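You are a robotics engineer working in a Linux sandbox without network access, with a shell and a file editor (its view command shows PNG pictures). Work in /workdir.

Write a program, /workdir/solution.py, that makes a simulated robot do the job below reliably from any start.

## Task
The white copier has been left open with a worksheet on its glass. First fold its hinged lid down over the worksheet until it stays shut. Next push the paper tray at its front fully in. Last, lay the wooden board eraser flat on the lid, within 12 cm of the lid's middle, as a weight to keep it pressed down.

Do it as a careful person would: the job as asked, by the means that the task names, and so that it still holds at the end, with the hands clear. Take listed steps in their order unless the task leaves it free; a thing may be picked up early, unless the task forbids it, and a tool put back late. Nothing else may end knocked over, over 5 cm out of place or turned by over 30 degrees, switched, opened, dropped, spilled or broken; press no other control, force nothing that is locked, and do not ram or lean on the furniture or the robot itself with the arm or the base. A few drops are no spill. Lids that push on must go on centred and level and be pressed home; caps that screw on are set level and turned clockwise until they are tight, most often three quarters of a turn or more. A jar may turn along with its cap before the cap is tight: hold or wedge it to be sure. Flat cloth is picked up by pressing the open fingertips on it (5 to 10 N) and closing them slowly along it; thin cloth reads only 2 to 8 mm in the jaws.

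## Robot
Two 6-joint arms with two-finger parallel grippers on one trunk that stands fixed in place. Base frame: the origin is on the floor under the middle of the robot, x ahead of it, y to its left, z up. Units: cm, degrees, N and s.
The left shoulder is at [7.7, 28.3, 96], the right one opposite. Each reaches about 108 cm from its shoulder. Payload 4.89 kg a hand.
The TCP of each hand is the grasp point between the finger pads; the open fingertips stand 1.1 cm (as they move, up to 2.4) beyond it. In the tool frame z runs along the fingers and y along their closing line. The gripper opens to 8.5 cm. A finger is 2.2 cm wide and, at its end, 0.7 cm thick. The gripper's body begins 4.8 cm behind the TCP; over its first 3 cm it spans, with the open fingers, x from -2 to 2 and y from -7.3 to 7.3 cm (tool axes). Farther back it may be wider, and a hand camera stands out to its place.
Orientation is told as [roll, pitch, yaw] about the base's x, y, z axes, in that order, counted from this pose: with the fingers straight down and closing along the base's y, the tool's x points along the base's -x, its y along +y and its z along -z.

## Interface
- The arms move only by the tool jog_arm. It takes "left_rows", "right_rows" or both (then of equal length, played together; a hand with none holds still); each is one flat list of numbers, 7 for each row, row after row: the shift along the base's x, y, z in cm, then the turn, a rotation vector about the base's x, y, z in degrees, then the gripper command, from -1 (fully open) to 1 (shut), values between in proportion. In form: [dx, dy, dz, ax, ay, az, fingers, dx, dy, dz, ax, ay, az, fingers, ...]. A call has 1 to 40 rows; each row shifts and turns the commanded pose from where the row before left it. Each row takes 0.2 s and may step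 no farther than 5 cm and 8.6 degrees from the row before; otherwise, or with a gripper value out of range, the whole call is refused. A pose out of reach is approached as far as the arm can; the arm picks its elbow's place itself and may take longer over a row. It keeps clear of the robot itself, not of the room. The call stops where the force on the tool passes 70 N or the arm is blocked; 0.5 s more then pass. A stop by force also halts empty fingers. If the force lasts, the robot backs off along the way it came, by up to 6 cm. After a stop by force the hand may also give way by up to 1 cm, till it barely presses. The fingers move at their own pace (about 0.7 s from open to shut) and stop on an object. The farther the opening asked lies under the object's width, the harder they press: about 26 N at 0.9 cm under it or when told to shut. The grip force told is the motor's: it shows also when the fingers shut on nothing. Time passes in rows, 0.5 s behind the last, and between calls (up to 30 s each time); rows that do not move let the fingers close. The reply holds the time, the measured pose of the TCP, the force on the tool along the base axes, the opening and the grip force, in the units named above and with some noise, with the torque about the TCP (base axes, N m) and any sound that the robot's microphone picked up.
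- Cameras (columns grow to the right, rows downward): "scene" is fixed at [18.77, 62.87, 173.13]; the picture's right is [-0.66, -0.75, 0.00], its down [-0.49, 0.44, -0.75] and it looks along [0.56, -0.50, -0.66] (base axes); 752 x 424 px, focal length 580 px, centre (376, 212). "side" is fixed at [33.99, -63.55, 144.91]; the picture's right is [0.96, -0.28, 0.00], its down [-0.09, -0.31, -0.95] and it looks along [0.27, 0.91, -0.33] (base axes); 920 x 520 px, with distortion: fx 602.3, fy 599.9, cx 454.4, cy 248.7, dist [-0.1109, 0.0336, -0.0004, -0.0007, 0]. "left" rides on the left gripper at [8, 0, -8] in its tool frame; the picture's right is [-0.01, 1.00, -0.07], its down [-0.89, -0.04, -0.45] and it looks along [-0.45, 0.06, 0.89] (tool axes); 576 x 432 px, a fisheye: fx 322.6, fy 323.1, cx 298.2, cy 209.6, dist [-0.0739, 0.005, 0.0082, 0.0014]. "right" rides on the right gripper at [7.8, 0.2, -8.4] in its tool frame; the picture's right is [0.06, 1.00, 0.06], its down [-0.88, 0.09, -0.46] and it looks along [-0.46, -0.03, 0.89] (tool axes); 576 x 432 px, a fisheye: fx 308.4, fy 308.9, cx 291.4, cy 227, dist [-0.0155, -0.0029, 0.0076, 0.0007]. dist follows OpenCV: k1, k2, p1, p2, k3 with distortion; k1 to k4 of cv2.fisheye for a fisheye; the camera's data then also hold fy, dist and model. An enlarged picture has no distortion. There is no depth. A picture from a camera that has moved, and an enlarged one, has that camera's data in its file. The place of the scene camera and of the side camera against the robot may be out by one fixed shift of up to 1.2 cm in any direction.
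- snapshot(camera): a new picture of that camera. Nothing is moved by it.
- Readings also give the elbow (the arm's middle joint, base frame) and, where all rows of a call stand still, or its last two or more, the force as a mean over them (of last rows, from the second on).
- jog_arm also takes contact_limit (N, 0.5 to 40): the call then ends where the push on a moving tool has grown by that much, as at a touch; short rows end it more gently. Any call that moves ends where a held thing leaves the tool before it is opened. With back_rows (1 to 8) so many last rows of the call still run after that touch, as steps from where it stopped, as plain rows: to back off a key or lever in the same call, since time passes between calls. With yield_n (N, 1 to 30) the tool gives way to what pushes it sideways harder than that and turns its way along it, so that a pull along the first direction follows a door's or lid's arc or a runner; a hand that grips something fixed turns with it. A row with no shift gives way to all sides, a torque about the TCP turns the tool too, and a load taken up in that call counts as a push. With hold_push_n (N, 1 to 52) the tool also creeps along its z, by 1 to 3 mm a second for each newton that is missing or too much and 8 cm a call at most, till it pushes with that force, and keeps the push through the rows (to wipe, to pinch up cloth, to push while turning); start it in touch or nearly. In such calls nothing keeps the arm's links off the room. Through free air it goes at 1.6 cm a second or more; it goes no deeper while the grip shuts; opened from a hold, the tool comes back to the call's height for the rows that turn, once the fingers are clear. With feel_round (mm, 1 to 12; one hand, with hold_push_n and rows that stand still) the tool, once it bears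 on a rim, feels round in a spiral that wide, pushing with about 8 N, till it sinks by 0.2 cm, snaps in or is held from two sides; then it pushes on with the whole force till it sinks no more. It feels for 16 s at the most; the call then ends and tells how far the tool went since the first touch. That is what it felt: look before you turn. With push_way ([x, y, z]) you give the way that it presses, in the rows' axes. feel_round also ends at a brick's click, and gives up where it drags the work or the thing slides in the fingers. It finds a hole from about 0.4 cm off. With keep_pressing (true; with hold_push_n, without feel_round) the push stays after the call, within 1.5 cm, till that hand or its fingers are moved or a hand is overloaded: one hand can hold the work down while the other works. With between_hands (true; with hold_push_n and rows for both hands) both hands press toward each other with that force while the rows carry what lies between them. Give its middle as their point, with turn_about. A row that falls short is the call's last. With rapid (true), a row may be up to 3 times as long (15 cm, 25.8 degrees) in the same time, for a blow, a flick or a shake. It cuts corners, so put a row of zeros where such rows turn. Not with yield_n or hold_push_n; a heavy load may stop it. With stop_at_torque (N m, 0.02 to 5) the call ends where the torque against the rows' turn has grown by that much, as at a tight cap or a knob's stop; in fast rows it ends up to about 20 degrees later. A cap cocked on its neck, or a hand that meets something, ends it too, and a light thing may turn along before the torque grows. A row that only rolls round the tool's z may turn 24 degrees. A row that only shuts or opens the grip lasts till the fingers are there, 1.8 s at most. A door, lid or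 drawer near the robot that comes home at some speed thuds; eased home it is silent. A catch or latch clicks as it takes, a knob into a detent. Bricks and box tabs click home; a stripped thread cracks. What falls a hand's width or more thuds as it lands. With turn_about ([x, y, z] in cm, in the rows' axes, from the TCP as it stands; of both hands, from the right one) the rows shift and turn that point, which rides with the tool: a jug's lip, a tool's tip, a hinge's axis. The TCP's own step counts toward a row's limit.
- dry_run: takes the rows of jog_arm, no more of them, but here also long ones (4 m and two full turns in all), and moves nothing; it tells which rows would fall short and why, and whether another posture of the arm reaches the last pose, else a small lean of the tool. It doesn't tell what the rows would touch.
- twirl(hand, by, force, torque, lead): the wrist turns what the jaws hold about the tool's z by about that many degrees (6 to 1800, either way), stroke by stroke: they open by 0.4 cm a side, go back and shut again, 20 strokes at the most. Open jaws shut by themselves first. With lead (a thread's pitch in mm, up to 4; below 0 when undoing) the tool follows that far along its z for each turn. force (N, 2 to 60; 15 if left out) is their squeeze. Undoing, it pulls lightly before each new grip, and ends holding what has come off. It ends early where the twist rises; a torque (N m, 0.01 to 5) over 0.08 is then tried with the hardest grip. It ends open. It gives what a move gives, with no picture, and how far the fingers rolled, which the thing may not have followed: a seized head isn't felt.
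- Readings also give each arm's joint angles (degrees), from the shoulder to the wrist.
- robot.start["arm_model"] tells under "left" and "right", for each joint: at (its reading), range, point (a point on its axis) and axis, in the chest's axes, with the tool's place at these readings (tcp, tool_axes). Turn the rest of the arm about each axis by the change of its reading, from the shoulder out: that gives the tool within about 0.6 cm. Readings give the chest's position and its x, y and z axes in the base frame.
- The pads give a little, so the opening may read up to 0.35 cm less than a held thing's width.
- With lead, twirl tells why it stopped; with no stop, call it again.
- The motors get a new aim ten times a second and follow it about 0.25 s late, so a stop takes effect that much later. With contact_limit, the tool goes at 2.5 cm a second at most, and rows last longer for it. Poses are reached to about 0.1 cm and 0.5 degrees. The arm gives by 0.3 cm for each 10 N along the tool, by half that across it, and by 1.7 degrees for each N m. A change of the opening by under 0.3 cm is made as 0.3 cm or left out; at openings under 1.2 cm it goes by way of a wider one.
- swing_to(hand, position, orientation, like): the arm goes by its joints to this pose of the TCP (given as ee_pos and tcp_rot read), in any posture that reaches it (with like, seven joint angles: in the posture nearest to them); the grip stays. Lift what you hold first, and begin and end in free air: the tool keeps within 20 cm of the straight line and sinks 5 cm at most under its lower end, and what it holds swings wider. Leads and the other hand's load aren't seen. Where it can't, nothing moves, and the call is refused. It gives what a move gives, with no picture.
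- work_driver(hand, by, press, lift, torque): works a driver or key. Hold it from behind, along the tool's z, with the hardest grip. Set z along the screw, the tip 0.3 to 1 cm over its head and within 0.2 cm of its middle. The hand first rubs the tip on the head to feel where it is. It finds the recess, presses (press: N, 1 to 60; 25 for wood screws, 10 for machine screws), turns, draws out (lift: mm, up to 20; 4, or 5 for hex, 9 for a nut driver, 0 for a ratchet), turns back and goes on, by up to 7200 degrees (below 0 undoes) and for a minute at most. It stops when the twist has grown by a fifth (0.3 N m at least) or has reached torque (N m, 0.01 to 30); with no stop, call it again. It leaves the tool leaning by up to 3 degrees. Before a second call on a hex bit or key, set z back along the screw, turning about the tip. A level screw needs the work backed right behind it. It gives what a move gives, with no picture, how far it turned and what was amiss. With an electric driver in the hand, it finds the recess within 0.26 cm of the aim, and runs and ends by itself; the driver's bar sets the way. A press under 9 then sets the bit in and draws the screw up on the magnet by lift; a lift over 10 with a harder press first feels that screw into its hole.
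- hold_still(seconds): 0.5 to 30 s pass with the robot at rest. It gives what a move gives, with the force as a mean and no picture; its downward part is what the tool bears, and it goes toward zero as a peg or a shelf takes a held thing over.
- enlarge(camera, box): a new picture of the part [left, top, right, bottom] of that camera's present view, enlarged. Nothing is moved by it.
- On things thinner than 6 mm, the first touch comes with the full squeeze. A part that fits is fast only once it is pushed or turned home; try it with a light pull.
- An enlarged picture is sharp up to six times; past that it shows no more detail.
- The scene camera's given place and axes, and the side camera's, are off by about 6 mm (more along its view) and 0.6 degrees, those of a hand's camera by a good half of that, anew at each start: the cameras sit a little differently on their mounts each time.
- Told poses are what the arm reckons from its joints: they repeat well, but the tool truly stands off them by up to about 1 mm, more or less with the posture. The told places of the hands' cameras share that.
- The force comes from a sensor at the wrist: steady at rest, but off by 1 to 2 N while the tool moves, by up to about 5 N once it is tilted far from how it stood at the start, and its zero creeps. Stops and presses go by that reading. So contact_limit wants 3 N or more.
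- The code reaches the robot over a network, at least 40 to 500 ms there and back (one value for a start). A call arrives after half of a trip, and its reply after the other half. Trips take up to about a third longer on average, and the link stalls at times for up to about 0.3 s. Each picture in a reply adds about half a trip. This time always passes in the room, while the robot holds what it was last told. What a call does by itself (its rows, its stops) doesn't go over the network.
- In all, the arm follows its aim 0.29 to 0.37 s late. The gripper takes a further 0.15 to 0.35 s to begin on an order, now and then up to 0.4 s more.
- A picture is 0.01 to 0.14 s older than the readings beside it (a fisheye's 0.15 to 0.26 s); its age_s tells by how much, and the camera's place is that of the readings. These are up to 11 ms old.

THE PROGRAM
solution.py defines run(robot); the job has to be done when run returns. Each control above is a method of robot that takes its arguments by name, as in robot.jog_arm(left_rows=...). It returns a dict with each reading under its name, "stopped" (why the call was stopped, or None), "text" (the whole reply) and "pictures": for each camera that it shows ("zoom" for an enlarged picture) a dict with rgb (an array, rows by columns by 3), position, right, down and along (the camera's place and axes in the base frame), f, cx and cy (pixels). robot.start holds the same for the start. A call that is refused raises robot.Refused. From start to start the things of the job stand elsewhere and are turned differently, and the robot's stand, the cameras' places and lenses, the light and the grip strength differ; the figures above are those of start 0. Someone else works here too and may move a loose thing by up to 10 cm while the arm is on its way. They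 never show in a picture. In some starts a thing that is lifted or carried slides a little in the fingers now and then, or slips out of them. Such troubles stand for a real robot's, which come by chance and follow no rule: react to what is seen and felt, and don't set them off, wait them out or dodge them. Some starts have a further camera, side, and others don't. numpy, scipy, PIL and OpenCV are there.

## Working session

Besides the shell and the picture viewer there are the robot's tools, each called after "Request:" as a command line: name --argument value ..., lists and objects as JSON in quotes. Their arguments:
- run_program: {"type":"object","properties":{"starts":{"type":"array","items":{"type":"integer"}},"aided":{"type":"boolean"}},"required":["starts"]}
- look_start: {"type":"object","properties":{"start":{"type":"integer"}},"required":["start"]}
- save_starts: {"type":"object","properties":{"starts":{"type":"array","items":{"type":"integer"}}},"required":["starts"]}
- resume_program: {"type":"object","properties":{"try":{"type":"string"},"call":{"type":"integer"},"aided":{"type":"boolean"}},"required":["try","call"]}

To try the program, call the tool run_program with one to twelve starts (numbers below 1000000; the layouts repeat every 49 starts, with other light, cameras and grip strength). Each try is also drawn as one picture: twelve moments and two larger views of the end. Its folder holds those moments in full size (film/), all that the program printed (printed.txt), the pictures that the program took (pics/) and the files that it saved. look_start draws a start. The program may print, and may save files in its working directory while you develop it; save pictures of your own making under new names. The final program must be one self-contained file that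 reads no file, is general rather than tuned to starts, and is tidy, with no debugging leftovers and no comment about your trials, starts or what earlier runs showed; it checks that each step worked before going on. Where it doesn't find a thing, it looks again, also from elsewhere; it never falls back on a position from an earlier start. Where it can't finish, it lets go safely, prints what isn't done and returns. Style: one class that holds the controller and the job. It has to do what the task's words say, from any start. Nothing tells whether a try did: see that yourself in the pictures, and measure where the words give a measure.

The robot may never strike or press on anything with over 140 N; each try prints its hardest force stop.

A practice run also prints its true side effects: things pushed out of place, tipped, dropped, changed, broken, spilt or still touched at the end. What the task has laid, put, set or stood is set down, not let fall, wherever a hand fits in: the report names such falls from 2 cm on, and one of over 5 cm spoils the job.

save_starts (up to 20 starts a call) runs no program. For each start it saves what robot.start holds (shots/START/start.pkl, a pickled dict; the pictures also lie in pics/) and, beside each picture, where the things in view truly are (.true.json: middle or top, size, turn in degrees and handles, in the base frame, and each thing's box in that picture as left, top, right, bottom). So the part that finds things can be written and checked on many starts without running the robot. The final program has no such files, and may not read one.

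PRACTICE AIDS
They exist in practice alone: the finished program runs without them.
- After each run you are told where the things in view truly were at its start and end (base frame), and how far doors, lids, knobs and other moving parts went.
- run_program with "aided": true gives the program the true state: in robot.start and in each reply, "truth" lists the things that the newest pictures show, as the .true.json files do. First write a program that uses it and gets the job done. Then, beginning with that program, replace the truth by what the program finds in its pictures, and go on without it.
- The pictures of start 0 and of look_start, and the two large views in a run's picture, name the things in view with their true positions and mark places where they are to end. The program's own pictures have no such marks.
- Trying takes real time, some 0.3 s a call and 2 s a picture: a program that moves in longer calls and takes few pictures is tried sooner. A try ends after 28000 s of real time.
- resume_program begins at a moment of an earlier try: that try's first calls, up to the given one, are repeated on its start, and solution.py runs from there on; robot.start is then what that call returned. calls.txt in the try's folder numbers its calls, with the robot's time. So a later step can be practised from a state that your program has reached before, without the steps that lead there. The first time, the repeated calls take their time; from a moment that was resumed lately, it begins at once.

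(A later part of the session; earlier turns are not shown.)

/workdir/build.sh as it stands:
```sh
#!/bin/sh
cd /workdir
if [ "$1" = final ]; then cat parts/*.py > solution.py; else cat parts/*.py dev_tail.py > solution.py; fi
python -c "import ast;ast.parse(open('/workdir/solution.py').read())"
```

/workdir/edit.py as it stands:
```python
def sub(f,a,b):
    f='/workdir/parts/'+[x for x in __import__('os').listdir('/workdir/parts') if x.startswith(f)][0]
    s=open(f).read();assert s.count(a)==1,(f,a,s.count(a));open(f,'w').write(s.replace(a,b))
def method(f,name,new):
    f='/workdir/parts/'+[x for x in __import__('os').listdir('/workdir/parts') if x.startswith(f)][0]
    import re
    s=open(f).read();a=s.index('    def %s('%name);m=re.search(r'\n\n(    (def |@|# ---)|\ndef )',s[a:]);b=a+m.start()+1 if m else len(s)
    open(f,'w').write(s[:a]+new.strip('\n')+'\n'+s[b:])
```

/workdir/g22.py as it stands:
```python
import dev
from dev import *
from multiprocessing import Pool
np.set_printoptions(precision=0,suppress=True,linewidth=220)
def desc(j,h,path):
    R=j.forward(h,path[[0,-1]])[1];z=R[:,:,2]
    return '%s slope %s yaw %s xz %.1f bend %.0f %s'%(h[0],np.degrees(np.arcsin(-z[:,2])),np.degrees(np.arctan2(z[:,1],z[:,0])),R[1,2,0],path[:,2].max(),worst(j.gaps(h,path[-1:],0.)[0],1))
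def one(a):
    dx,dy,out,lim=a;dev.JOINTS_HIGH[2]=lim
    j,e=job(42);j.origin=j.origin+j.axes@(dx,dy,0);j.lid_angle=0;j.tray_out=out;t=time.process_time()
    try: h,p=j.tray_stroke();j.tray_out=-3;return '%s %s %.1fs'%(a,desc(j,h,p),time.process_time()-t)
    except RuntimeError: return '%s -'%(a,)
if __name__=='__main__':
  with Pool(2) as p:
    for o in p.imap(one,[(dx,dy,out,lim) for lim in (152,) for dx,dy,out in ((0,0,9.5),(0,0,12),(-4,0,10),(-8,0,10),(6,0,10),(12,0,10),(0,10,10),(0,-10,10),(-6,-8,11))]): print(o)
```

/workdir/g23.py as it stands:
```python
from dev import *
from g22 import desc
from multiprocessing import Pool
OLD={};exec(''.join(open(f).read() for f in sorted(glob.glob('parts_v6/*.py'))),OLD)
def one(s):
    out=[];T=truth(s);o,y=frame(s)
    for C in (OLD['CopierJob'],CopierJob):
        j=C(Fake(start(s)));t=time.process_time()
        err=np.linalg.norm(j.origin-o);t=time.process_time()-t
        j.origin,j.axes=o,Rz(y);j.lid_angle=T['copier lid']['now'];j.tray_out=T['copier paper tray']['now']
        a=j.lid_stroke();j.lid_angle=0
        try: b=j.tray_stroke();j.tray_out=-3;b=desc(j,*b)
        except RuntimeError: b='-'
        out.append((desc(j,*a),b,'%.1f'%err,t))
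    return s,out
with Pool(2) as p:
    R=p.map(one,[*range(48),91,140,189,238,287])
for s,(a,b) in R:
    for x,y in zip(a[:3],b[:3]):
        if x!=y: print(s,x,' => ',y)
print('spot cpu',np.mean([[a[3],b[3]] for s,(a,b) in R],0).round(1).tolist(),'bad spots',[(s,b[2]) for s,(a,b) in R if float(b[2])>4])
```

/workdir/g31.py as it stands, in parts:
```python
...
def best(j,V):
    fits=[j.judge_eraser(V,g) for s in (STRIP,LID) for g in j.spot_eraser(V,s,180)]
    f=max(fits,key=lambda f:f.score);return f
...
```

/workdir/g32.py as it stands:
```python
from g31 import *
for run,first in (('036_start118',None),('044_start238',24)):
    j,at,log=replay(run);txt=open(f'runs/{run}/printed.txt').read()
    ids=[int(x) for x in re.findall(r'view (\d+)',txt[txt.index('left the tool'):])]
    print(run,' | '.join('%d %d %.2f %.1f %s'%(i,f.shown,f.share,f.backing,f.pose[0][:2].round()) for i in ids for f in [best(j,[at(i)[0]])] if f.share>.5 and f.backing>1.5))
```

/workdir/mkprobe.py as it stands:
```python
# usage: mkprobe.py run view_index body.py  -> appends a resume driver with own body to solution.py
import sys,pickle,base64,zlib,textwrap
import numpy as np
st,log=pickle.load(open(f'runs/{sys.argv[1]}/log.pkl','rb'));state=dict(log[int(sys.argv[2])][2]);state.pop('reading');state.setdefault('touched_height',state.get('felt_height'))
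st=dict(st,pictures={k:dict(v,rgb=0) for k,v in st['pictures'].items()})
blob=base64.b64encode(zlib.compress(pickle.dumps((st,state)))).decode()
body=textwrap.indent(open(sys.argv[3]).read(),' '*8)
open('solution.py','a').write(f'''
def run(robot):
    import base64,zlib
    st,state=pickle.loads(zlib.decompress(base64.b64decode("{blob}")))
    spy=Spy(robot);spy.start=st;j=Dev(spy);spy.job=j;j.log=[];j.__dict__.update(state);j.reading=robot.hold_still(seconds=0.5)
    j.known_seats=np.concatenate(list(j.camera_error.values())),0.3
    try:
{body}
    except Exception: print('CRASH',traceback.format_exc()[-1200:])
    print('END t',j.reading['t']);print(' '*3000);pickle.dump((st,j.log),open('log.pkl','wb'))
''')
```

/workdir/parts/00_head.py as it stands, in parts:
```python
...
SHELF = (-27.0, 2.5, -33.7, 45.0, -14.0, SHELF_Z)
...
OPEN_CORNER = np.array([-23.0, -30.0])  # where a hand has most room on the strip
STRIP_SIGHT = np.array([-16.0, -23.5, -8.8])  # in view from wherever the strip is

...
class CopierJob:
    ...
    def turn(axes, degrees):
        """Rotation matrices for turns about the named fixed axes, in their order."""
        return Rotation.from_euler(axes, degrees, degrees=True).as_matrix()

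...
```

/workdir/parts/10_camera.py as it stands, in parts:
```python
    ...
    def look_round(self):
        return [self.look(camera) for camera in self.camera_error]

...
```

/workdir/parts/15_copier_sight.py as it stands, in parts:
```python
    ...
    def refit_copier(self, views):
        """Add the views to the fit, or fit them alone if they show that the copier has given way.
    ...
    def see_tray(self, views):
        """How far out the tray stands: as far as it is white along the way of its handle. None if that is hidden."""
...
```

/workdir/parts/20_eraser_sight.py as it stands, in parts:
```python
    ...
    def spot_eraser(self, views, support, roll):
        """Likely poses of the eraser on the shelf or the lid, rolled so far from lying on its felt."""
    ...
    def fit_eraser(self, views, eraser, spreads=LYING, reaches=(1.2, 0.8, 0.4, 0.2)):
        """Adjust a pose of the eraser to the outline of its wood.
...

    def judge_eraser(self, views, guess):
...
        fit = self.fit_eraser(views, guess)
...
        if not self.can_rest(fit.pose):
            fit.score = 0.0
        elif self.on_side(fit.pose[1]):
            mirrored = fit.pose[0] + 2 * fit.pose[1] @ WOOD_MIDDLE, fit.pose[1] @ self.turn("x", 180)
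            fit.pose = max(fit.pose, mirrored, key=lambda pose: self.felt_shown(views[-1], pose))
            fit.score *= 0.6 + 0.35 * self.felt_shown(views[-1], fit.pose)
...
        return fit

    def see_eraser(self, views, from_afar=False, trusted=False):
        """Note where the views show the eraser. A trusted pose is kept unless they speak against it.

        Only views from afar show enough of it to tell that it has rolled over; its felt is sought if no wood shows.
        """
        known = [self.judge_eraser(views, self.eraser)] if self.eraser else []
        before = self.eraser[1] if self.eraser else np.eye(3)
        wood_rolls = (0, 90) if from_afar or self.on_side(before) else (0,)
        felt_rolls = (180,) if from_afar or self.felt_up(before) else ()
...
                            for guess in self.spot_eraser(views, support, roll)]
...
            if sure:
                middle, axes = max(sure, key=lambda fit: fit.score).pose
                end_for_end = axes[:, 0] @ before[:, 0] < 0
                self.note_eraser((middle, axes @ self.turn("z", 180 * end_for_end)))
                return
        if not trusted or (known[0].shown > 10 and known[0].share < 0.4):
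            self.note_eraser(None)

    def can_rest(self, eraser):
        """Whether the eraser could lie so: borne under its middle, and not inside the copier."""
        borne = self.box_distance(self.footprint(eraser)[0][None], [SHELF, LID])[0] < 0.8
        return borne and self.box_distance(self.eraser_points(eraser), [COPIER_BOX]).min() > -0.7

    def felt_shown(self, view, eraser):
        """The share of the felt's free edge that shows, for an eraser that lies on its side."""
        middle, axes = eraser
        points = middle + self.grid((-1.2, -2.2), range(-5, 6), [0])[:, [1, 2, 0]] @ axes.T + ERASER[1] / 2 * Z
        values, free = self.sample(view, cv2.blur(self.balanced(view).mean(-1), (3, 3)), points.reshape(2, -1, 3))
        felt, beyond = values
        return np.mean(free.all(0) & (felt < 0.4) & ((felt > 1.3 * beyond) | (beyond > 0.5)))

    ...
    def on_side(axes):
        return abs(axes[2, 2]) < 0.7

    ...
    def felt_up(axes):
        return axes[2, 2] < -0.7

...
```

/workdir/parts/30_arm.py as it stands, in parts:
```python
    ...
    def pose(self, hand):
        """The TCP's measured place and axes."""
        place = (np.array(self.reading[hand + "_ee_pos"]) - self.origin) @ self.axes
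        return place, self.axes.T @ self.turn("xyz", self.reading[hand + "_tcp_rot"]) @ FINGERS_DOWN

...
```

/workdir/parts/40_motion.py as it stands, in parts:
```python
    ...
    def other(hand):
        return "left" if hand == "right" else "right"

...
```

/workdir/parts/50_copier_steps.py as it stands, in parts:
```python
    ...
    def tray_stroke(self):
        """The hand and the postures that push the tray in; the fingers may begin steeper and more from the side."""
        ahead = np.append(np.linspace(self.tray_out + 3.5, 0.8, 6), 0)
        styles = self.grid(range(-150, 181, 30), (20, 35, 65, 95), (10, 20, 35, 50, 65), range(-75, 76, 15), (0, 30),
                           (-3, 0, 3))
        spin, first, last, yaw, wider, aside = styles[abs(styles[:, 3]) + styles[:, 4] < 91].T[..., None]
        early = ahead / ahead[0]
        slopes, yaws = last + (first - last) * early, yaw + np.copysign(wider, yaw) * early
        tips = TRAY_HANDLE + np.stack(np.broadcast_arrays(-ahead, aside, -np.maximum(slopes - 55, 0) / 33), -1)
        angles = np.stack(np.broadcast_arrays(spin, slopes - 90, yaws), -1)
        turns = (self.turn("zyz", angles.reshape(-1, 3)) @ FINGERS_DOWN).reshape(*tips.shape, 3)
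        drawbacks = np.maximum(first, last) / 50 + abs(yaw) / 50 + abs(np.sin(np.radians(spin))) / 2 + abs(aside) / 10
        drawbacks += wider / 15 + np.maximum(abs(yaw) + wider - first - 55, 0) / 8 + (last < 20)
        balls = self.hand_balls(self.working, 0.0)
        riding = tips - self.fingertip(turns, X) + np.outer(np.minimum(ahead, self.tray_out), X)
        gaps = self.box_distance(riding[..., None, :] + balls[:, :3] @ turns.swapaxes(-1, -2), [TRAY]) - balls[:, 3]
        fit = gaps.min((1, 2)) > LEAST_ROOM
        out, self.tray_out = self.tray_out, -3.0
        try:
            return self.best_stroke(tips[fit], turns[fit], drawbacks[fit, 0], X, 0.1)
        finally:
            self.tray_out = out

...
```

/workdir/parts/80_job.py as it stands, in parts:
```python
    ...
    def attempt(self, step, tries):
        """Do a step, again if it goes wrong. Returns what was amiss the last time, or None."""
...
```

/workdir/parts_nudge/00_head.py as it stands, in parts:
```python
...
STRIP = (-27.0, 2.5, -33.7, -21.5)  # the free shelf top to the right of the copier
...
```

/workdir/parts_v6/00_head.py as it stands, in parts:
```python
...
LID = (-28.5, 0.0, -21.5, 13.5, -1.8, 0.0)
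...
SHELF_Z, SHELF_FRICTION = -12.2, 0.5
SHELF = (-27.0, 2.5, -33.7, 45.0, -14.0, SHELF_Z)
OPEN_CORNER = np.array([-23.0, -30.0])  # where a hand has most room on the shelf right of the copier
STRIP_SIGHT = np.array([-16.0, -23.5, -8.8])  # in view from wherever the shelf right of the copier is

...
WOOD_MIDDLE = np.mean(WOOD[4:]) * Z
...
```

```bash
cd /workdir && python - <<'EOF'
from edit import *
sub('00','''OPEN_CORNER =''','''STRIP = (-27.0, 2.5, -33.7, -21.5, -14.0, SHELF_Z)  # the bare part of the shelf, right of the copier
OPEN_CORNER =''')
sub('00','# where a hand has most room on the shelf right of the copier','# where a hand has most room on the strip')
sub('00','# in view from wherever the shelf right of the copier is','# in view from wherever the strip is')
method('20','judge_eraser','''
    def judge_eraser(self, views, guess):
        """The fit of a guessed pose and whether it is sure; it has no score if the eraser could not lie so."""
        fit = self.fit_eraser(views, guess)
        enough = 0.68 if self.felt_up(fit.pose[1]) else 0.58
        if not self.can_rest(fit.pose):
            fit.score = 0.0
        elif self.on_side(fit.pose[1]):
            mirrored = fit.pose[0] + 2 * fit.pose[1] @ WOOD_MIDDLE, fit.pose[1] @ self.turn("x", 180)
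            fit.pose = max(fit.pose, mirrored, key=lambda pose: self.felt_shown(views[-1], pose))
            fit.score *= 0.6 + 0.35 * self.felt_shown(views[-1], fit.pose)
            enough = 0.83
        fit.sure = fit.share > enough and fit.backing > 2.5
        return fit
''')
sub('20','''        for rolls in (wood_rolls, felt_rolls):
            fits = known + [self.judge_eraser(views, guess) for support in (SHELF, LID) for roll in rolls
                            for guess in self.spot_eraser(views, support, roll)]
            sure = [fit for fit in fits if fit.share > (0.58 if fit.pose[1][2, 2] > 0.7 else 0.83)
                    and fit.backing > 2.5 and fit.score > 0.8 * max(other.score for other in fits)]
''','''        for shelf, rolls in ((SHELF, wood_rolls), (STRIP, felt_rolls)):
            fits = known + [self.judge_eraser(views, guess) for support in (shelf, LID) for roll in rolls
                            for guess in self.spot_eraser(views, support, roll)]
            sure = [fit for fit in fits if fit.sure and fit.score > 0.8 * max(other.score for other in fits)]
''')
EOF
sed -i 's/for s in (SHELF,LID)/for s in (STRIP,LID)/' g31.py; python g32.py; cp v/p17.pkl v/p17_old.pkl; timeout 560 python p17.py 036 039 044 | cut -c1-170; ./build.sh; grep -n "145\.[0-9] s" runs/044_start238/calls.txt
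cat > b2.py <<'EOF'
j.surveyed={'left'};j.working='left'
print(j.attempt(j.lay_eraser,3),j.attempt(j.withdraw,3))
EOF
python mkprobe.py 044_start238 24 b2.py
```

```text
036_start118 
044_start238 24 46 0.92 10.0 [-15. -27.] | 25 37 0.95 10.0 [-15. -27.] | 26 16 0.89 4.8 [-15. -27.] | 28 64 0.92 17.8 [-15. -27.] | 29 64 0.97 18.2 [-15. -27.] | 32 64 0.94 17.8 [-15. -27.] | 33 64 0.95 17.3 [-15. -27.]
036_start118 [16, 17] 1 [-17.  -27.8 -10.5] 0 (128, 0.98, 33.5, 124) [-17.05 -27.78 -10.47] -14 tilt 0
036_start118 [18] 0 [-17.1 -27.8 -10.5] 0 (53, 0.96, 16.5, 49) [-17.13 -27.77 -10.47] -14 tilt 0
036_start118 [19] 0 [-20.7 -29.  -10.5] 0 (53, 0.96, 17.0, 49) [-20.74 -28.98 -10.5 ] -15 tilt 0
036_start118 [20] 0 [-20.7 -28.9 -10.5] 0 (22, 0.92, 7.2, 18) [-20.74 -28.94 -10.5 ] -16 tilt 0
036_start118 [21] 0 [-23.4 -29.7 -10.5] 0 (20, 0.91, 7.2, 17) [-23.43 -29.7  -10.5 ] -16 tilt 0
036_start118 [22] 0 None None None [-23.43 -29.7  -10.5 ] -16 tilt 0
036_start118 [25, 26] 1 None None None [-12.85 -32.35  -9.9 ] 0 tilt 90 
036_start118 [39] 1 None None None [-19.09 -36.73 -10.5 ] 23 tilt 0 
036_start118 [41] 1 None None None [-11.76 -35.59 -10.5 ] -0 tilt 0 
036_start118 [46] 1 None None None [-15.62 -35.51 -10.5 ] 0 tilt 0 
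036_start118 [53] 1 None None None [-21.04  46.49  -9.9 ] 0 tilt 90 
036_start118 [61] 1 None None None [-28.84  27.49 -10.5 ] -90 tilt 0
039_start167 [23] 0 None None None [-23.38 -30.96 -10.5 ] -14 tilt 0
044_start238 [24] 1 [-14.8 -26.6 -10.5] 0 (46, 0.92, 10.0, 39) None 
044_start238 [25] 1 [-14.9 -26.8 -10.5] 0 (37, 0.95, 10.0, 33) None 
044_start238 [26] 1 [-14.8 -27.  -10.5] 0 (16, 0.89, 4.8, 13) None 
044_start238 [28] 1 [-14.7 -26.8 -10.5] 0 (64, 0.92, 17.8, 55) None 
044_start238 [29] 1 [-14.7 -26.7 -10.5] 0 (64, 0.97, 18.2, 60) None 
044_start238 [32] 1 [-14.7 -26.7 -10.5] 0 (64, 0.94, 17.8, 56) None 
044_start238 [33] 1 [-14.7 -26.7 -10.5] 0 (64, 0.95, 17.3, 58) None 
0 138 [[16.0, 0.76, 2.8, 13.0], [25.74, 0.92, 3.47, 21.74], [36.8, 0.94, 4.8, 30.0], [52.0, 0.96, 12.85, 48.0]]
1 47 [[16.0, 0.73, 4.8, 13.0], [35.32, 0.75, 9.58, 31.4], [64.0, 0.92, 14.24, 54.6], [122.0, 0.98, 33.2, 118.0]]
56:56 145.3 s jog_arm
57:57 145.7 s dry_run
```

Request:
resume_program --try "044_start238" --call 56 --aided true

```text
start 238: the program ran to its end; ended at 231 s after 33 calls; force stops 0; side effects: none; picture: runs/046_start238/film.png
truly, at the start (base frame, cm): copier lid middle [11.3, 109.5, 103.1], turned to 55.6 degrees (shut 0.0, open 80.0); copier paper tray middle [6.9, 89.6, 80.5], slid to 9.44 (shut 0.0, open 22.0); board eraser middle [34.4, 104.0, 81.2], turned 85.0 degrees
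truly, at the end (base frame, cm): copier lid middle [11.2, 104.0, 90.8], turned to -0.0 degrees (shut 0.0, open 80.0); copier paper tray middle [6.9, 99.0, 80.5], slid to 0.0 (shut 0.0, open 22.0); board eraser middle [10.9, 103.9, 93.4], turned 100.0 degrees
truly, parts that move: copier lid turns from 0 (shut) to 80 (open) degrees: 55.6 at the start, -0 to 55.6 on the way, -0 at the end; copier paper tray slides from 0 (shut) to 220 (open) mm: 94.4 at the start, -0 to 94.4 on the way, 0 at the end; copier power key slides from 0 (shut) to 3 (open) mm: -0 at the start, -0 to -0 on the way, -0 at the end; copier copy key slides from 0 (shut) to 3 (open) mm: -0 at the start, -0 to -0 on the way, -0 at the end
```

```bash
cd /workdir && cut -c1-150 runs/046_start238/printed.txt | grep -v "plan\|^ *$" | head -50
```

```text
SURVEY left [-16.  -23.5  -8.8]
  150.1 l 10 [-15.86 -24.94  14.22] F [-0.2  0.9  0. ] op 0.0 gap 5.72 
   view 0 left
COPIER share 0.24 [  7.02 118.31  91.68] 89.66 ('err', array([ 0.01,  0.08, -0.02])) 0.0s
ERASER [-14.94 -26.94 -10.5 ] 15 tilt 0  TRUE [-14.65 -26.76 -10.48] 13 tilt 0 180
GRASP merit 0.88 room 1.32 left [  0.  -28.   12.   -2.3   0.    0. ] 6.5 0.5s
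PICK
  154.5 l 4 [-15.92 -24.99  14.22] F [-0.3  1.4  0.5] op 6.48 gap 5.75 
  159.3 l 16 [-14.72 -25.23   5.36] F [ 1.5 -0.4 -0.6] op 6.48 gap 3.52 
  165.2 l 13 [-17.78 -29.03  -4.32] F [ 1.9 -0.5 -1.6] op 6.48 gap 1.33 15
   view 1 left
ERASER [-14.94 -26.94 -10.5 ] 15 tilt 0  TRUE [-14.65 -26.76 -10.48] 13 tilt 0 180
  167.4 l 1 [-17.84 -28.94  -4.31] F [ 1.9 -0.6 -0.9] op 6.48 gap 1.32 7
  170.9 l 12 [-18.07 -28.1   -8.81] F [ 1.6 -0.6 -1. ] op 6.48 gap 1.42 7
  174.4 l 9 [-18.06 -28.2   -8.4 ] F [ 2.7 -2.3  7.5] op 4.84 gap 1.50 
  176.3 l 4 [-18.06 -28.2   -8.4 ] F [ 2.7 -2.4  7.7] op 4.84 gap 2.13 
LAY
   view 2 left
HELD [-1.94 -0.    3.46] [-2.27  0.03  3.46] [-14.65 -26.86 -10.32] 15 tilt 0  TRUE [-14.55 -26.96 -10.28] 14 tilt 0 176
  184.3 l 23 [-17.45 -27.71   4.51] F [ 1.3 -0.9 -2.1] op 4.72 gap 1.74 12
  195.6 l 19 [-17.94  -5.01   7.09] F [ 1.6 -0.9 -1.9] op 4.64 gap 3.40 12
   view 3 left
HELD [-2.27  0.03  3.46] [-2.28 -0.07  3.43] [-14.39  -4.13   5.19] 9 tilt 0  TRUE [-14.38  -4.06   5.02] 8 tilt 0 170
  197.7 l 2 [-17.97  -4.84   6.11] F [ 1.6 -0.7 -1.8] op 4.64 gap 2.58 8
  202.2 l 25 [-17.92  -4.86   4.12] F [ 2.7 -0.4 -0.2] op 4.64 gap 0.53 7 stopped in row 18 (left hand): the force on the tool changed by as muc
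  204.6 l 12 [-17.91  -4.9    4.12] F [ 2.4 -0.6  0.6] op 4.64 gap 0.46 15 stopped in row 8 (left hand): the force on the tool changed by as much
  208.2 l 9 [-17.91  -4.89   3.99] F [ 1.2 -0.5 -1.3] op 6.68 gap 0.96 
  211.1 l 6 [-17.82  -5.8    8.42] F [ 1.5 -0.4 -1.6] op 6.68 gap 5.48 15
   view 4 left
ERASER None  TRUE [-14.38  -3.96   1.72] 10 tilt 0 180
SURVEY left [-16.  -23.5  -8.8]
  218.2 l 25 [-20.02 -22.26  13.83] F [ 1.4 -1.3 -1.4] op 6.68 gap 7.03 
   view 5 left
COPIER share 0.36 [  7.01 118.29  91.69] 89.62 ('err', array([-0.01,  0.09, -0.01])) 0.0s
ERASER [-14.56  -4.46   1.71] 10 tilt 0  TRUE [-14.37  -3.98   1.71] 10 tilt 0 180
WITHDRAW
  225.5 l 21 [-43.16 -26.76  32.14] F [ 0.9 -0.4 -0.9] op 6.68 gap 6.58 
  230.9 l 20 [-79.54 -21.11  46.57] F [ 0.9 -0.2 -0.7] op 6.68 gap 7.01 
None None
END t 230.9
```

View /workdir/runs/046_start238/film.png

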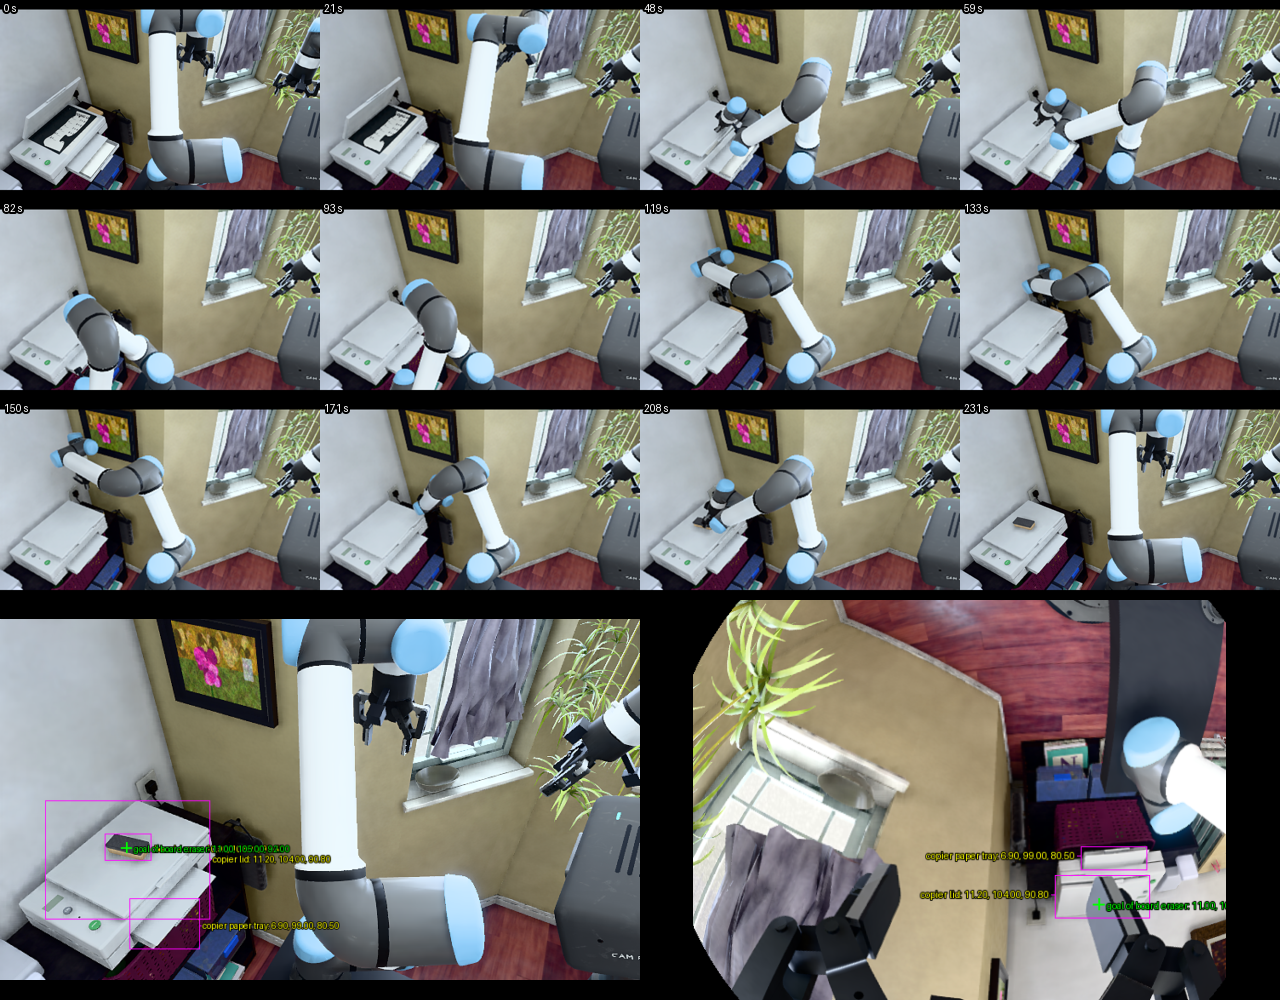

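```bash
cd /workdir && python - <<'EOF'
from edit import *
sub('50','''(10, 20, 35, 50, 65), range(-75, 76, 15), (0, 30),
                           (-3, 0, 3))''','''(20, 35, 50, 65), range(-75, 76, 15), (0, 30),
                           (-3, 0, 3))''')
sub('50',' / 8 + (last < 20)',' / 8')
EOF
python g22.py; python g23.py | grep -v "^spot" | cut -c1-200
cat > b3.py <<'EOF'
j.tray_out=9.4
views=j.look_round();short=-0.37+j.refit_copier(views);j.tray_out=max(j.see_tray(views),short);print(short,j.room[0])
print(j.attempt(j.push_tray,2),j.attempt(j.lay_eraser,3),j.attempt(j.withdraw,3))
EOF
./build.sh; python mkprobe.py 044_start91 16 b3.py
```

```text
(0, 0, 9.5, 152) l slope [35. 20.] yaw [-90. -60.] xz -0.0 bend 144 pad 0.11 0.7s
(0, 0, 12, 152) l slope [35. 20.] yaw [-90. -60.] xz -0.0 bend 145 pad 0.11 0.7s
(-4, 0, 10, 152) l slope [35. 20.] yaw [-90. -60.] xz -0.0 bend 148 pad 0.11 0.5s
(-8, 0, 10, 152) -
(6, 0, 10, 152) l slope [85. 65.] yaw [180.   0.] xz -0.4 bend 147 pad 0.15 1.5s
(12, 0, 10, 152) l slope [85. 50.] yaw [180.   0.] xz -0.6 bend 146 pad 0.34 2.3s
(0, 10, 10, 152) l slope [85. 50.] yaw [150. -30.] xz 0.6 bend 152 pad 0.26 0.8s
(0, -10, 10, 152) l slope [85. 65.] yaw [-180.   -0.] xz -0.4 bend 152 pad 0.15 0.6s
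(-6, -8, 11, 152) -
42 l slope [35. 10.] yaw [-90. -60.] xz 0.9 bend 139 tip 0.60  =>  l slope [35. 20.] yaw [-90. -60.] xz -0.0 bend 144 pad 0.11
91 l slope [35. 10.] yaw [-90. -60.] xz 0.9 bend 139 tip 0.60  =>  l slope [35. 20.] yaw [-90. -60.] xz -0.0 bend 144 pad 0.11
140 l slope [35. 10.] yaw [-90. -60.] xz 0.9 bend 139 tip 0.60  =>  l slope [35. 20.] yaw [-90. -60.] xz -0.0 bend 144 pad 0.11
189 l slope [35. 10.] yaw [-90. -60.] xz 0.9 bend 139 tip 0.60  =>  l slope [35. 20.] yaw [-90. -60.] xz -0.0 bend 144 pad 0.11
238 l slope [35. 10.] yaw [-90. -60.] xz 0.9 bend 139 tip 0.60  =>  l slope [35. 20.] yaw [-90. -60.] xz -0.0 bend 144 pad 0.11
287 l slope [35. 10.] yaw [-90. -60.] xz 0.9 bend 139 tip 0.60  =>  l slope [35. 20.] yaw [-90. -60.] xz 0.0 bend 144 pad 0.11
```

Request:
resume_program --try "044_start91" --call 34 --aided true

```text
start 91: the program ran to its end; ended at 249 s after 72 calls; force stops 0; side effects: none; picture: runs/047_start91/film.png
truly, at the start (base frame, cm): copier lid middle [11.3, 109.5, 103.1], turned to 55.6 degrees (shut 0.0, open 80.0); copier paper tray middle [6.9, 89.6, 80.5], slid to 9.44 (shut 0.0, open 22.0); board eraser middle [34.4, 104.0, 81.2], turned 85.0 degrees
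truly, at the end (base frame, cm): copier lid middle [11.9, 105.4, 90.8], turned to -0.0 degrees (shut 0.0, open 80.0); copier paper tray middle [7.4, 100.7, 80.5], slid to 0.0 (shut 0.0, open 22.0); board eraser middle [11.8, 105.6, 93.4], turned 86.0 degrees
truly, parts that move: copier lid turns from 0 (shut) to 80 (open) degrees: 55.6 at the start, -0 to 55.6 on the way, -0 at the end; copier paper tray slides from 0 (shut) to 220 (open) mm: 94.4 at the start, -0 to 94.4 on the way, 0 at the end; copier copy key slides from 0 (shut) to 3 (open) mm: -0 at the start, -0 to -0 on the way, -0 at the end; copier power key slides from 0 (shut) to 3 (open) mm: -0 at the start, -0 to -0 on the way, -0 at the end
```

```bash
cd /workdir && grep -E "SHORT|TRAY|TROUBLE|STROKE|^None|stopped" runs/047_start91/printed.txt | cut -c1-130; ./build.sh; timeout 560 python sim.py "range(48)" "[0]" > v/sim.txt; wc -l v/sim.txt; grep -c FAIL v/sim.txt; grep FAIL v/sim.txt | cut -c1-200; tail -2 v/sim.txt | cut -c1-200; ./build.sh
```

```text
TRAY 2.0 2.28
STROKE left [[-150.0, 5.0, -45.0], [30.0, 55.0, 135.0]]
  121.6 l 28 [-37.35   3.62  -9.14] F [-1.8 -0.2 -1.4] op 0.0 gap -1.04 7 heard: thud stopped in row 17 (left hand): the force on 
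SHORT -0.49
TRAY None 0.0
TRAY 0.0 0.0
  177.6 l 20 [-14.56 -26.08  -6.25] F [ 0.2 -0.1  1.5] op 0.0 gap 1.97 4 stopped in row 19 (left hand): the force on the tool chan
  209.2 l 18 [-11.84 -28.44  -8.41] F [1.1 0.6 2.5] op 4.8 gap 1.79 12 stopped in row 2 (left hand): the force on the tool changed
  235.2 l 25 [-13.5   -4.31   3.78] F [ 0.4 -0.4 -0.6] op 4.8 gap 0.20 7 stopped in row 19 (left hand): the force on the tool chan
None None None
384 v/sim.txt
0
TypeError: '>' not supported between instances of 'NoneType' and 'float'
 least 2.68 lid cpl 2.68 cpu 9s t 40
```

```bash
cd /workdir && sed -n '/^ERASER/,$p' runs/047_start91/printed.txt | grep -v "plan" | cut -c1-140 | head -40; grep -n "fit_copier" sim.py
```

```text
ERASER [-14.53 -26.88 -10.49] -2 tilt 0  TRUE [-14.64 -26.7  -10.6 ] -2 tilt 0 0
GRASP merit 0.02 room 0.60 left [ 0.   8.  18.   1.3  0.   0. ] 7.0 0.3s
DRAG left [-120.    0.  -32.    0.    0.] [ 2.53 -1.72  0.  ]
  164.9 l 23 [-17.44 -17.99  11.57] F [ 0.4 -0.4 -0.3] op 0.0 gap 7.02 
  170.6 l 23 [-14.09 -26.83  -0.8 ] F [ 1.  -0.3  0.2] op 0.0 gap 3.60 
  172.6 l 2 [-14.61 -26.09  -3.19] F [0.7 0.  0.3] op 0.0 gap 2.37 15
   view 11 left
ERASER [-14.55 -26.62 -10.48] -2 tilt 0  TRUE [-14.64 -26.7  -10.6 ] -2 tilt 0 0
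  177.6 l 20 [-14.56 -26.08  -6.25] F [ 0.2 -0.1  1.5] op 0.0 gap 1.97 4 stopped in row 19 (left hand): the force on the tool changed by as 
  181.4 l 15 [-12.51 -27.3   -6.29] F [-1.6  1.  12.7] op 0.0 gap 2.09 
  183.5 l 4 [-12.56 -27.29  -3.94] F [ 0.7 -0.2 -0.9] op 0.0 gap 3.24 15
   view 12 left
ERASER [-12.54 -28.   -10.48] -2 tilt 0  TRUE [-12.66 -28.1  -10.6 ] -2 tilt 0 0
GRASP merit 1.01 room 1.21 left [ 0.  10.  12.   0.5  0.   0. ] 6.5 0.3s
PICK
  186.7 l 4 [-12.57 -27.3   -3.96] F [ 0.4 -0.1 -1.2] op 6.47 gap 3.23 
  188.2 l 2 [-12.44 -27.63  -3.61] F [ 0.8  0.1 -1. ] op 6.47 gap 2.75 15
  196.0 l 34 [-11.99 -29.92  -4.23] F [ 0.5 -0.1 -0.5] op 6.47 gap 2.63 
  198.1 l 5 [-11.73 -29.24  -4.46] F [ 0.4  0.1 -0.2] op 6.47 gap 2.13 15
   view 13 left
ERASER [-12.76 -28.11 -10.47] -2 tilt 0  TRUE [-12.66 -28.1  -10.6 ] -2 tilt 0 0
  199.5 l 1 [-11.96 -29.27  -4.36] F [ 0.8 -0.4 -0.8] op 6.47 gap 2.22 7
  202.8 l 12 [-11.89 -28.48  -8.83] F [ 1.1 -0.2 -0.5] op 6.47 gap 1.38 7
  205.8 l 9 [-11.88 -28.51  -8.6 ] F [ 0.6 -0.3  4. ] op 4.92 gap 1.48 
  207.5 l 4 [-11.82 -28.48  -8.59] F [ 0.  -0.5  3.8] op 4.92 gap 1.98 
LAY
   view 14 left
HELD [ 0.61 -0.    2.05] [ 0.49 -0.12  1.93] [-12.64 -28.18 -10.38] -1 tilt 0  TRUE [-12.46 -28.19 -10.5 ] -1 tilt 0 3
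  209.2 l 18 [-11.84 -28.44  -8.41] F [1.1 0.6 2.5] op 4.8 gap 1.79 12 stopped in row 2 (left hand): the force on the tool changed by as muc
   view 15 left
HELD [ 0.49 -0.12  1.93] [ 0.54 -0.14  1.94] [-12.7  -28.17 -10.21] -1 tilt 0  TRUE [-12.56 -28.1  -10.4 ] -1 tilt 0 5
  216.1 l 18 [-11.81 -27.23   4.67] F [ 0.8  0.3 -1.6] op 4.8 gap 2.27 12
  228.2 l 17 [-13.55  -4.35   9.51] F [ 0.7  0.  -1.7] op 4.8 gap 5.48 12
   view 16 left
HELD [ 0.54 -0.14  1.94] [ 0.53 -0.13  1.98] [-14.41  -4.07   7.67] -1 tilt 0  TRUE [-14.23  -4.05   7.5 ] -1 tilt 0 5
  230.7 l 5 [-13.59  -4.3    6.04] F [ 0.2 -0.3 -0.9] op 4.8 gap 2.52 8
  235.2 l 25 [-13.5   -4.31   3.78] F [ 0.4 -0.4 -0.6] op 4.8 gap 0.20 7 stopped in row 19 (left hand): the force on the tool changed by as 
  238.4 l 9 [-13.55  -4.28   3.76] F [ 0.8  0.3 -1. ] op 6.8 gap 0.84 
  241.1 l 6 [-13.58  -5.2    8.1 ] F [ 0.4  0.4 -1.3] op 6.8 gap 5.32 15
   view 17 left
26:    def fit_copier(s,*a,**k): pass
```

```bash
cd /workdir && sed -i 's/def fit_copier(s,\*a,\*\*k): pass/def fit_copier(s,*a,**k): return 1./' sim.py; timeout 575 python sim.py "range(48)" "[0]" > v/sim.txt; wc -l v/sim.txt; grep -c "least" v/sim.txt; grep "FAIL\|Error" v/sim.txt | cut -c1-200; tail -2 v/sim.txt | cut -c1-200; ./build.sh
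```

```text
48 v/sim.txt
48
46/0 l r (-10.7 -31.0 -39) m1.50 r2.18 PICK l [0.0, 6.0, 2.5, 0.5, 0.0, 0.0] LAID 0 least 1.46 lay cpl 1.46 cpu 10s t 119
47/0 l r (-18.8 -30.4 42) m-2.06 r-0.41 |l [90, -40, -24, 0, 0] [-1.9, 0.7]| (-20.8 -29.8 41) m0.06 r1.99 |l [-150, -40, -27, 0, 1] [-2.7, 1.2]| (-23.4 -28.6 41) m0.83 r1.94 PICK l [180.0, 16.0, 20.0,
```

Request:
run_program --starts '[91,336,238,532,581,630,500,501,502,503,504,505]'

```text
start 91: the program ran to its end; ended at 172 s after 72 calls; force stops 0; side effects: none; picture: runs/048_start91/film.png
truly, at the start (base frame, cm): copier lid middle [11.3, 109.5, 103.1], turned to 55.6 degrees (shut 0.0, open 80.0); copier paper tray middle [6.9, 89.6, 80.5], slid to 9.44 (shut 0.0, open 22.0); board eraser middle [34.4, 104.0, 81.2], turned 85.0 degrees
truly, at the end (base frame, cm): copier lid middle [11.2, 104.0, 90.8], turned to -0.0 degrees (shut 0.0, open 80.0); copier paper tray middle [6.9, 99.0, 80.5], slid to 0.0 (shut 0.0, open 22.0); board eraser middle [11.1, 104.0, 93.4], turned 76.0 degrees
truly, parts that move: copier lid turns from 0 (shut) to 80 (open) degrees: 55.6 at the start, -0 to 55.6 on the way, -0 at the end; copier paper tray slides from 0 (shut) to 220 (open) mm: 94.4 at the start, -0 to 94.4 on the way, 0 at the end; copier power key slides from 0 (shut) to 3 (open) mm: -0 at the start, -0 to -0 on the way, -0 at the end; copier copy key slides from 0 (shut) to 3 (open) mm: -0 at the start, -0 to -0 on the way, -0 at the end

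start 336: the program ran to its end; ended at 195 s after 83 calls; force stops 0; side effects: none; picture: runs/048_start336/film.png
truly, at the start (base frame, cm): copier lid middle [11.3, 109.5, 103.1], turned to 55.6 degrees (shut 0.0, open 80.0); copier paper tray middle [6.9, 89.6, 80.5], slid to 9.44 (shut 0.0, open 22.0); board eraser middle [34.4, 104.0, 81.2], turned 85.0 degrees
truly, at the end (base frame, cm): copier lid middle [11.2, 104.0, 90.8], turned to -0.0 degrees (shut 0.0, open 80.0); copier paper tray middle [6.9, 99.0, 80.5], slid to 0.0 (shut 0.0, open 22.0); board eraser middle [11.1, 104.0, 93.4], turned 75.0 degrees
truly, parts that move: copier lid turns from 0 (shut) to 80 (open) degrees: 55.6 at the start, -0 to 55.6 on the way, -0 at the end; copier paper tray slides from 0 (shut) to 220 (open) mm: 94.4 at the start, -0 to 94.4 on the way, 0 at the end; copier power key slides from 0 (shut) to 3 (open) mm: -0 at the start, -0 to -0 on the way, -0 at the end; copier copy key slides from 0 (shut) to 3 (open) mm: -0 at the start, -0 to -0 on the way, -0 at the end

start 238: the program ran to its end; ended at 176 s after 67 calls; force stops 0; side effects: none; picture: runs/048_start238/film.png
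truly, at the start (base frame, cm): copier lid middle [11.3, 109.5, 103.1], turned to 55.6 degrees (shut 0.0, open 80.0); copier paper tray middle [6.9, 89.6, 80.5], slid to 9.44 (shut 0.0, open 22.0); board eraser middle [34.4, 104.0, 81.2], turned 85.0 degrees
truly, at the end (base frame, cm): copier lid middle [11.2, 104.0, 90.8], turned to -0.0 degrees (shut 0.0, open 80.0); copier paper tray middle [6.9, 99.0, 80.5], slid to 0.0 (shut 0.0, open 22.0); board eraser middle [11.0, 103.9, 93.4], turned 75.0 degrees
truly, parts that move: copier lid turns from 0 (shut) to 80 (open) degrees: 55.6 at the start, -0 to 55.6 on the way, -0 at the end; copier paper tray slides from 0 (shut) to 220 (open) mm: 94.4 at the start, -0 to 94.4 on the way, 0 at the end; copier power key slides from 0 (shut) to 3 (open) mm: -0 at the start, -0 to -0 on the way, -0 at the end; copier copy key slides from 0 (shut) to 3 (open) mm: -0 at the start, -0 to -0 on the way, -0 at the end

start 532: the program ran to its end; ended at 234 s after 93 calls; force stops 0; side effects: none; picture: runs/048_start532/film.png
truly, at the start (base frame, cm): copier lid middle [11.3, 109.5, 103.1], turned to 55.6 degrees (shut 0.0, open 80.0); copier paper tray middle [6.9, 89.6, 80.5], slid to 9.44 (shut 0.0, open 22.0); board eraser middle [34.4, 104.0, 81.2], turned 85.0 degrees
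truly, at the end (base frame, cm): copier lid middle [11.2, 104.0, 90.8], turned to -0.0 degrees (shut 0.0, open 80.0); copier paper tray middle [6.9, 99.0, 80.5], slid to 0.0 (shut 0.0, open 22.0); board eraser middle [11.0, 103.9, 93.4], turned 59.0 degrees
truly, parts that move: copier lid turns from 0 (shut) to 80 (open) degrees: 55.6 at the start, -0 to 55.6 on the way, -0 at the end; copier paper tray slides from 0 (shut) to 220 (open) mm: 94.4 at the start, -0 to 94.4 on the way, 0 at the end; copier power key slides from 0 (shut) to 3 (open) mm: -0 at the start, -0 to -0 on the way, -0 at the end; copier copy key slides from 0 (shut) to 3 (open) mm: -0 at the start, -0 to -0 on the way, -0 at the end

start 581: the program ran to its end; ended at 273 s after 111 calls; force stops 0; side effects: none; picture: runs/048_start581/film.png
truly, at the start (base frame, cm): copier lid middle [11.3, 109.5, 103.1], turned to 55.6 degrees (shut 0.0, open 80.0); copier paper tray middle [6.9, 89.6, 80.5], slid to 9.44 (shut 0.0, open 22.0); board eraser middle [34.4, 104.0, 81.2], turned 85.0 degrees
truly, at the end (base frame, cm): copier lid middle [11.2, 104.0, 90.8], turned to -0.0 degrees (shut 0.0, open 80.0); copier paper tray middle [6.9, 99.0, 80.5], slid to 0.0 (shut 0.0, open 22.0); board eraser middle [10.9, 104.1, 93.4], turned 95.0 degrees
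truly, parts that move: copier lid turns from 0 (shut) to 80 (open) degrees: 55.6 at the start, -0 to 55.6 on the way, -0 at the end; copier paper tray slides from 0 (shut) to 220 (open) mm: 94.4 at the start, -0 to 94.4 on the way, 0 at the end; copier power key slides from 0 (shut) to 3 (open) mm: -0 at the start, -0 to -0 on the way, -0 at the end; copier copy key slides from 0 (shut) to 3 (open) mm: -0 at the start, -0 to -0 on the way, -0 at the end

start 630: the program ran to its end; ended at 273 s after 110 calls; force stops 0; side effects: none; picture: runs/048_start630/film.png
truly, at the start (base frame, cm): copier lid middle [11.3, 109.5, 103.1], turned to 55.6 degrees (shut 0.0, open 80.0); copier paper tray middle [6.9, 89.6, 80.5], slid to 9.44 (shut 0.0, open 22.0); board eraser middle [34.4, 104.0, 81.2], turned 85.0 degrees
truly, at the end (base frame, cm): copier lid middle [11.2, 104.0, 90.8], turned to -0.0 degrees (shut 0.0, open 80.0); copier paper tray middle [6.9, 99.0, 80.5], slid to 0.0 (shut 0.0, open 22.0); board eraser middle [10.2, 103.9, 93.4], turned 94.0 degrees
truly, parts that move: copier lid turns from 0 (shut) to 80 (open) degrees: 55.6 at the start, -0 to 55.6 on the way, -0 at the end; copier paper tray slides from 0 (shut) to 220 (open) mm: 94.4 at the start, -0 to 94.4 on the way, 0 at the end; copier power key slides from 0 (shut) to 3 (open) mm: -0 at the start, -0 to -0 on the way, -0 at the end; copier copy key slides from 0 (shut) to 3 (open) mm: -0 at the start, -0 to -0 on the way, -0 at the end

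start 500: the program ran to its end; ended at 208 s after 83 calls; force stops 0; side effects: none; picture: runs/048_start500/film.png
truly, at the start (base frame, cm): copier lid middle [97.2, -26.9, 103.8], turned to 55.7 degrees (shut 0.0, open 80.0); copier paper tray middle [78.1, -21.3, 81.2], slid to 8.97 (shut 0.0, open 22.0); board eraser middle [92.4, -52.0, 81.9], turned 173.0 degrees
truly, at the end (base frame, cm): copier lid middle [91.7, -26.5, 91.5], turned to -0.0 degrees (shut 0.0, open 80.0); copier paper tray middle [87.0, -21.9, 81.2], slid to 0.0 (shut 0.0, open 22.0); board eraser middle [91.6, -26.1, 94.1], turned 175.0 degrees
truly, parts that move: copier lid turns from 0 (shut) to 80 (open) degrees: 55.7 at the start, -0 to 55.7 on the way, -0 at the end; copier paper tray slides from 0 (shut) to 220 (open) mm: 89.7 at the start, -0 to 89.7 on the way, 0 at the end; copier power key slides from 0 (shut) to 3 (open) mm: -0 at the start, -0 to -0 on the way, -0 at the end; copier copy key slides from 0 (shut) to 3 (open) mm: -0 at the start, -0 to -0 on the way, -0 at the end

start 501: the program ran to its end; ended at 226 s after 83 calls; force stops 0; side effects: none; picture: runs/048_start501/film.png
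truly, at the start (base frame, cm): copier lid middle [77.3, -48.0, 101.8], turned to 50.0 degrees (shut 0.0, open 80.0); copier paper tray middle [56.8, -41.6, 80.2], slid to 11.63 (shut 0.0, open 22.0); board eraser middle [64.3, -69.4, 80.9], turned 6.0 degrees
truly, at the end (base frame, cm): copier lid middle [72.8, -47.5, 90.5], turned to -0.0 degrees (shut 0.0, open 80.0); copier paper tray middle [68.4, -42.8, 80.2], slid to 0.0 (shut 0.0, open 22.0); board eraser middle [72.7, -47.3, 93.1], turned 6.0 degrees
truly, parts that move: copier lid turns from 0 (shut) to 80 (open) degrees: 50 at the start, -0 to 50 on the way, -0 at the end; copier paper tray slides from 0 (shut) to 220 (open) mm: 116.3 at the start, -0 to 116.3 on the way, 0 at the end; copier power key slides from 0 (shut) to 3 (open) mm: -0 at the start, -0 to -0 on the way, -0 at the end; copier copy key slides from 0 (shut) to 3 (open) mm: -0 at the start, -0 to -0 on the way, -0 at the end

start 502: the program ran to its end; ended at 218 s after 79 calls; force stops 0; side effects: none; picture: runs/048_start502/film.png
truly, at the start (base frame, cm): copier lid middle [81.1, 29.6, 103.8], turned to 52.1 degrees (shut 0.0, open 80.0); copier paper tray middle [62.7, 18.0, 81.8], slid to 11.64 (shut 0.0, open 22.0); board eraser middle [92.0, 9.5, 82.5], turned 50.0 degrees
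truly, at the end (base frame, cm): copier lid middle [77.6, 26.3, 92.1], turned to -0.0 degrees (shut 0.0, open 80.0); copier paper tray middle [71.1, 26.0, 81.8], slid to 0.0 (shut 0.0, open 22.0); board eraser middle [77.4, 26.5, 94.7], turned 51.0 degrees
truly, parts that move: copier lid turns from 0 (shut) to 80 (open) degrees: 52.1 at the start, -0 to 52.1 on the way, -0 at the end; copier paper tray slides from 0 (shut) to 220 (open) mm: 116.4 at the start, -0 to 116.4 on the way, 0 at the end; copier power key slides from 0 (shut) to 3 (open) mm: -0 at the start, -0 to -0 on the way, -0 at the end; copier copy key slides from 0 (shut) to 3 (open) mm: -0 at the start, -0 to -0 on the way, -0 at the end

start 503: the program ran to its end; ended at 248 s after 96 calls; force stops 0; side effects: none; picture: runs/048_start503/film.png
truly, at the start (base frame, cm): copier lid middle [92.4, -11.1, 103.6], turned to 53.7 degrees (shut 0.0, open 80.0); copier paper tray middle [72.5, -9.1, 81.3], slid to 9.49 (shut 0.0, open 22.0); board eraser middle [86.6, -37.6, 82.0], turned 84.0 degrees
truly, at the end (base frame, cm): copier lid middle [87.3, -11.7, 91.6], turned to -0.0 degrees (shut 0.0, open 80.0); copier paper tray middle [81.9, -8.0, 81.3], slid to 0.0 (shut 0.0, open 22.0); board eraser middle [86.9, -11.4, 94.2], turned 107.0 degrees
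truly, parts that move: copier lid turns from 0 (shut) to 80 (open) degrees: 53.7 at the start, -0 to 53.7 on the way, -0 at the end; copier paper tray slides from 0 (shut) to 220 (open) mm: 94.9 at the start, -0 to 94.9 on the way, 0 at the end; copier power key slides from 0 (shut) to 3 (open) mm: -0 at the start, -0 to -0 on the way, -0 at the end; copier copy key slides from 0 (shut) to 3 (open) mm: -0 at the start, -0 to -0 on the way, -0 at the end

start 504: the program ran to its end; ended at 176 s after 68 calls; force stops 0; side effects: none; picture: runs/048_start504/film.png
truly, at the start (base frame, cm): copier lid middle [73.0, -44.8, 103.1], turned to 54.5 degrees (shut 0.0, open 80.0); copier paper tray middle [53.1, -39.3, 80.7], slid to 10.0 (shut 0.0, open 22.0); board eraser middle [66.8, -67.5, 81.4], turned -165.0 degrees
truly, at the end (base frame, cm): copier lid middle [67.7, -44.4, 91.0], turned to -0.0 degrees (shut 0.0, open 80.0); copier paper tray middle [63.1, -39.9, 80.7], slid to 0.0 (shut 0.0, open 22.0); board eraser middle [67.6, -44.2, 93.6], turned -165.0 degrees
truly, parts that move: copier lid turns from 0 (shut) to 80 (open) degrees: 54.5 at the start, -0 to 54.5 on the way, -0 at the end; copier paper tray slides from 0 (shut) to 220 (open) mm: 100 at the start, -0 to 100 on the way, 0 at the end; copier power key slides from 0 (shut) to 3 (open) mm: -0 at the start, -0 to -0 on the way, -0 at the end; copier copy key slides from 0 (shut) to 3 (open) mm: -0 at the start, -0 to -0 on the way, -0 at the end

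start 505: the program ran to its end; ended at 159 s after 60 calls; force stops 0; side effects: none; picture: runs/048_start505/film.png
truly, at the start (base frame, cm): copier lid middle [82.5, 22.0, 102.4], turned to 50.0 degrees (shut 0.0, open 80.0); copier paper tray middle [64.3, 10.5, 80.7], slid to 11.75 (shut 0.0, open 22.0); board eraser middle [90.5, -3.4, 81.4], turned 12.0 degrees
truly, at the end (base frame, cm): copier lid middle [79.3, 19.0, 91.0], turned to -0.0 degrees (shut 0.0, open 80.0); copier paper tray middle [72.8, 18.6, 80.7], slid to 0.0 (shut 0.0, open 22.0); board eraser middle [76.1, 16.2, 93.6], turned 17.0 degrees
truly, parts that move: copier lid turns from 0 (shut) to 80 (open) degrees: 50 at the start, -0 to 50 on the way, -0 at the end; copier paper tray slides from 0 (shut) to 220 (open) mm: 117.5 at the start, -0 to 117.5 on the way, 0 at the end; copier power key slides from 0 (shut) to 3 (open) mm: -0 at the start, -0 to -0 on the way, -0 at the end; copier copy key slides from 0 (shut) to 3 (open) mm: -0 at the start, -0 to -0 on the way, -0 at the end
```

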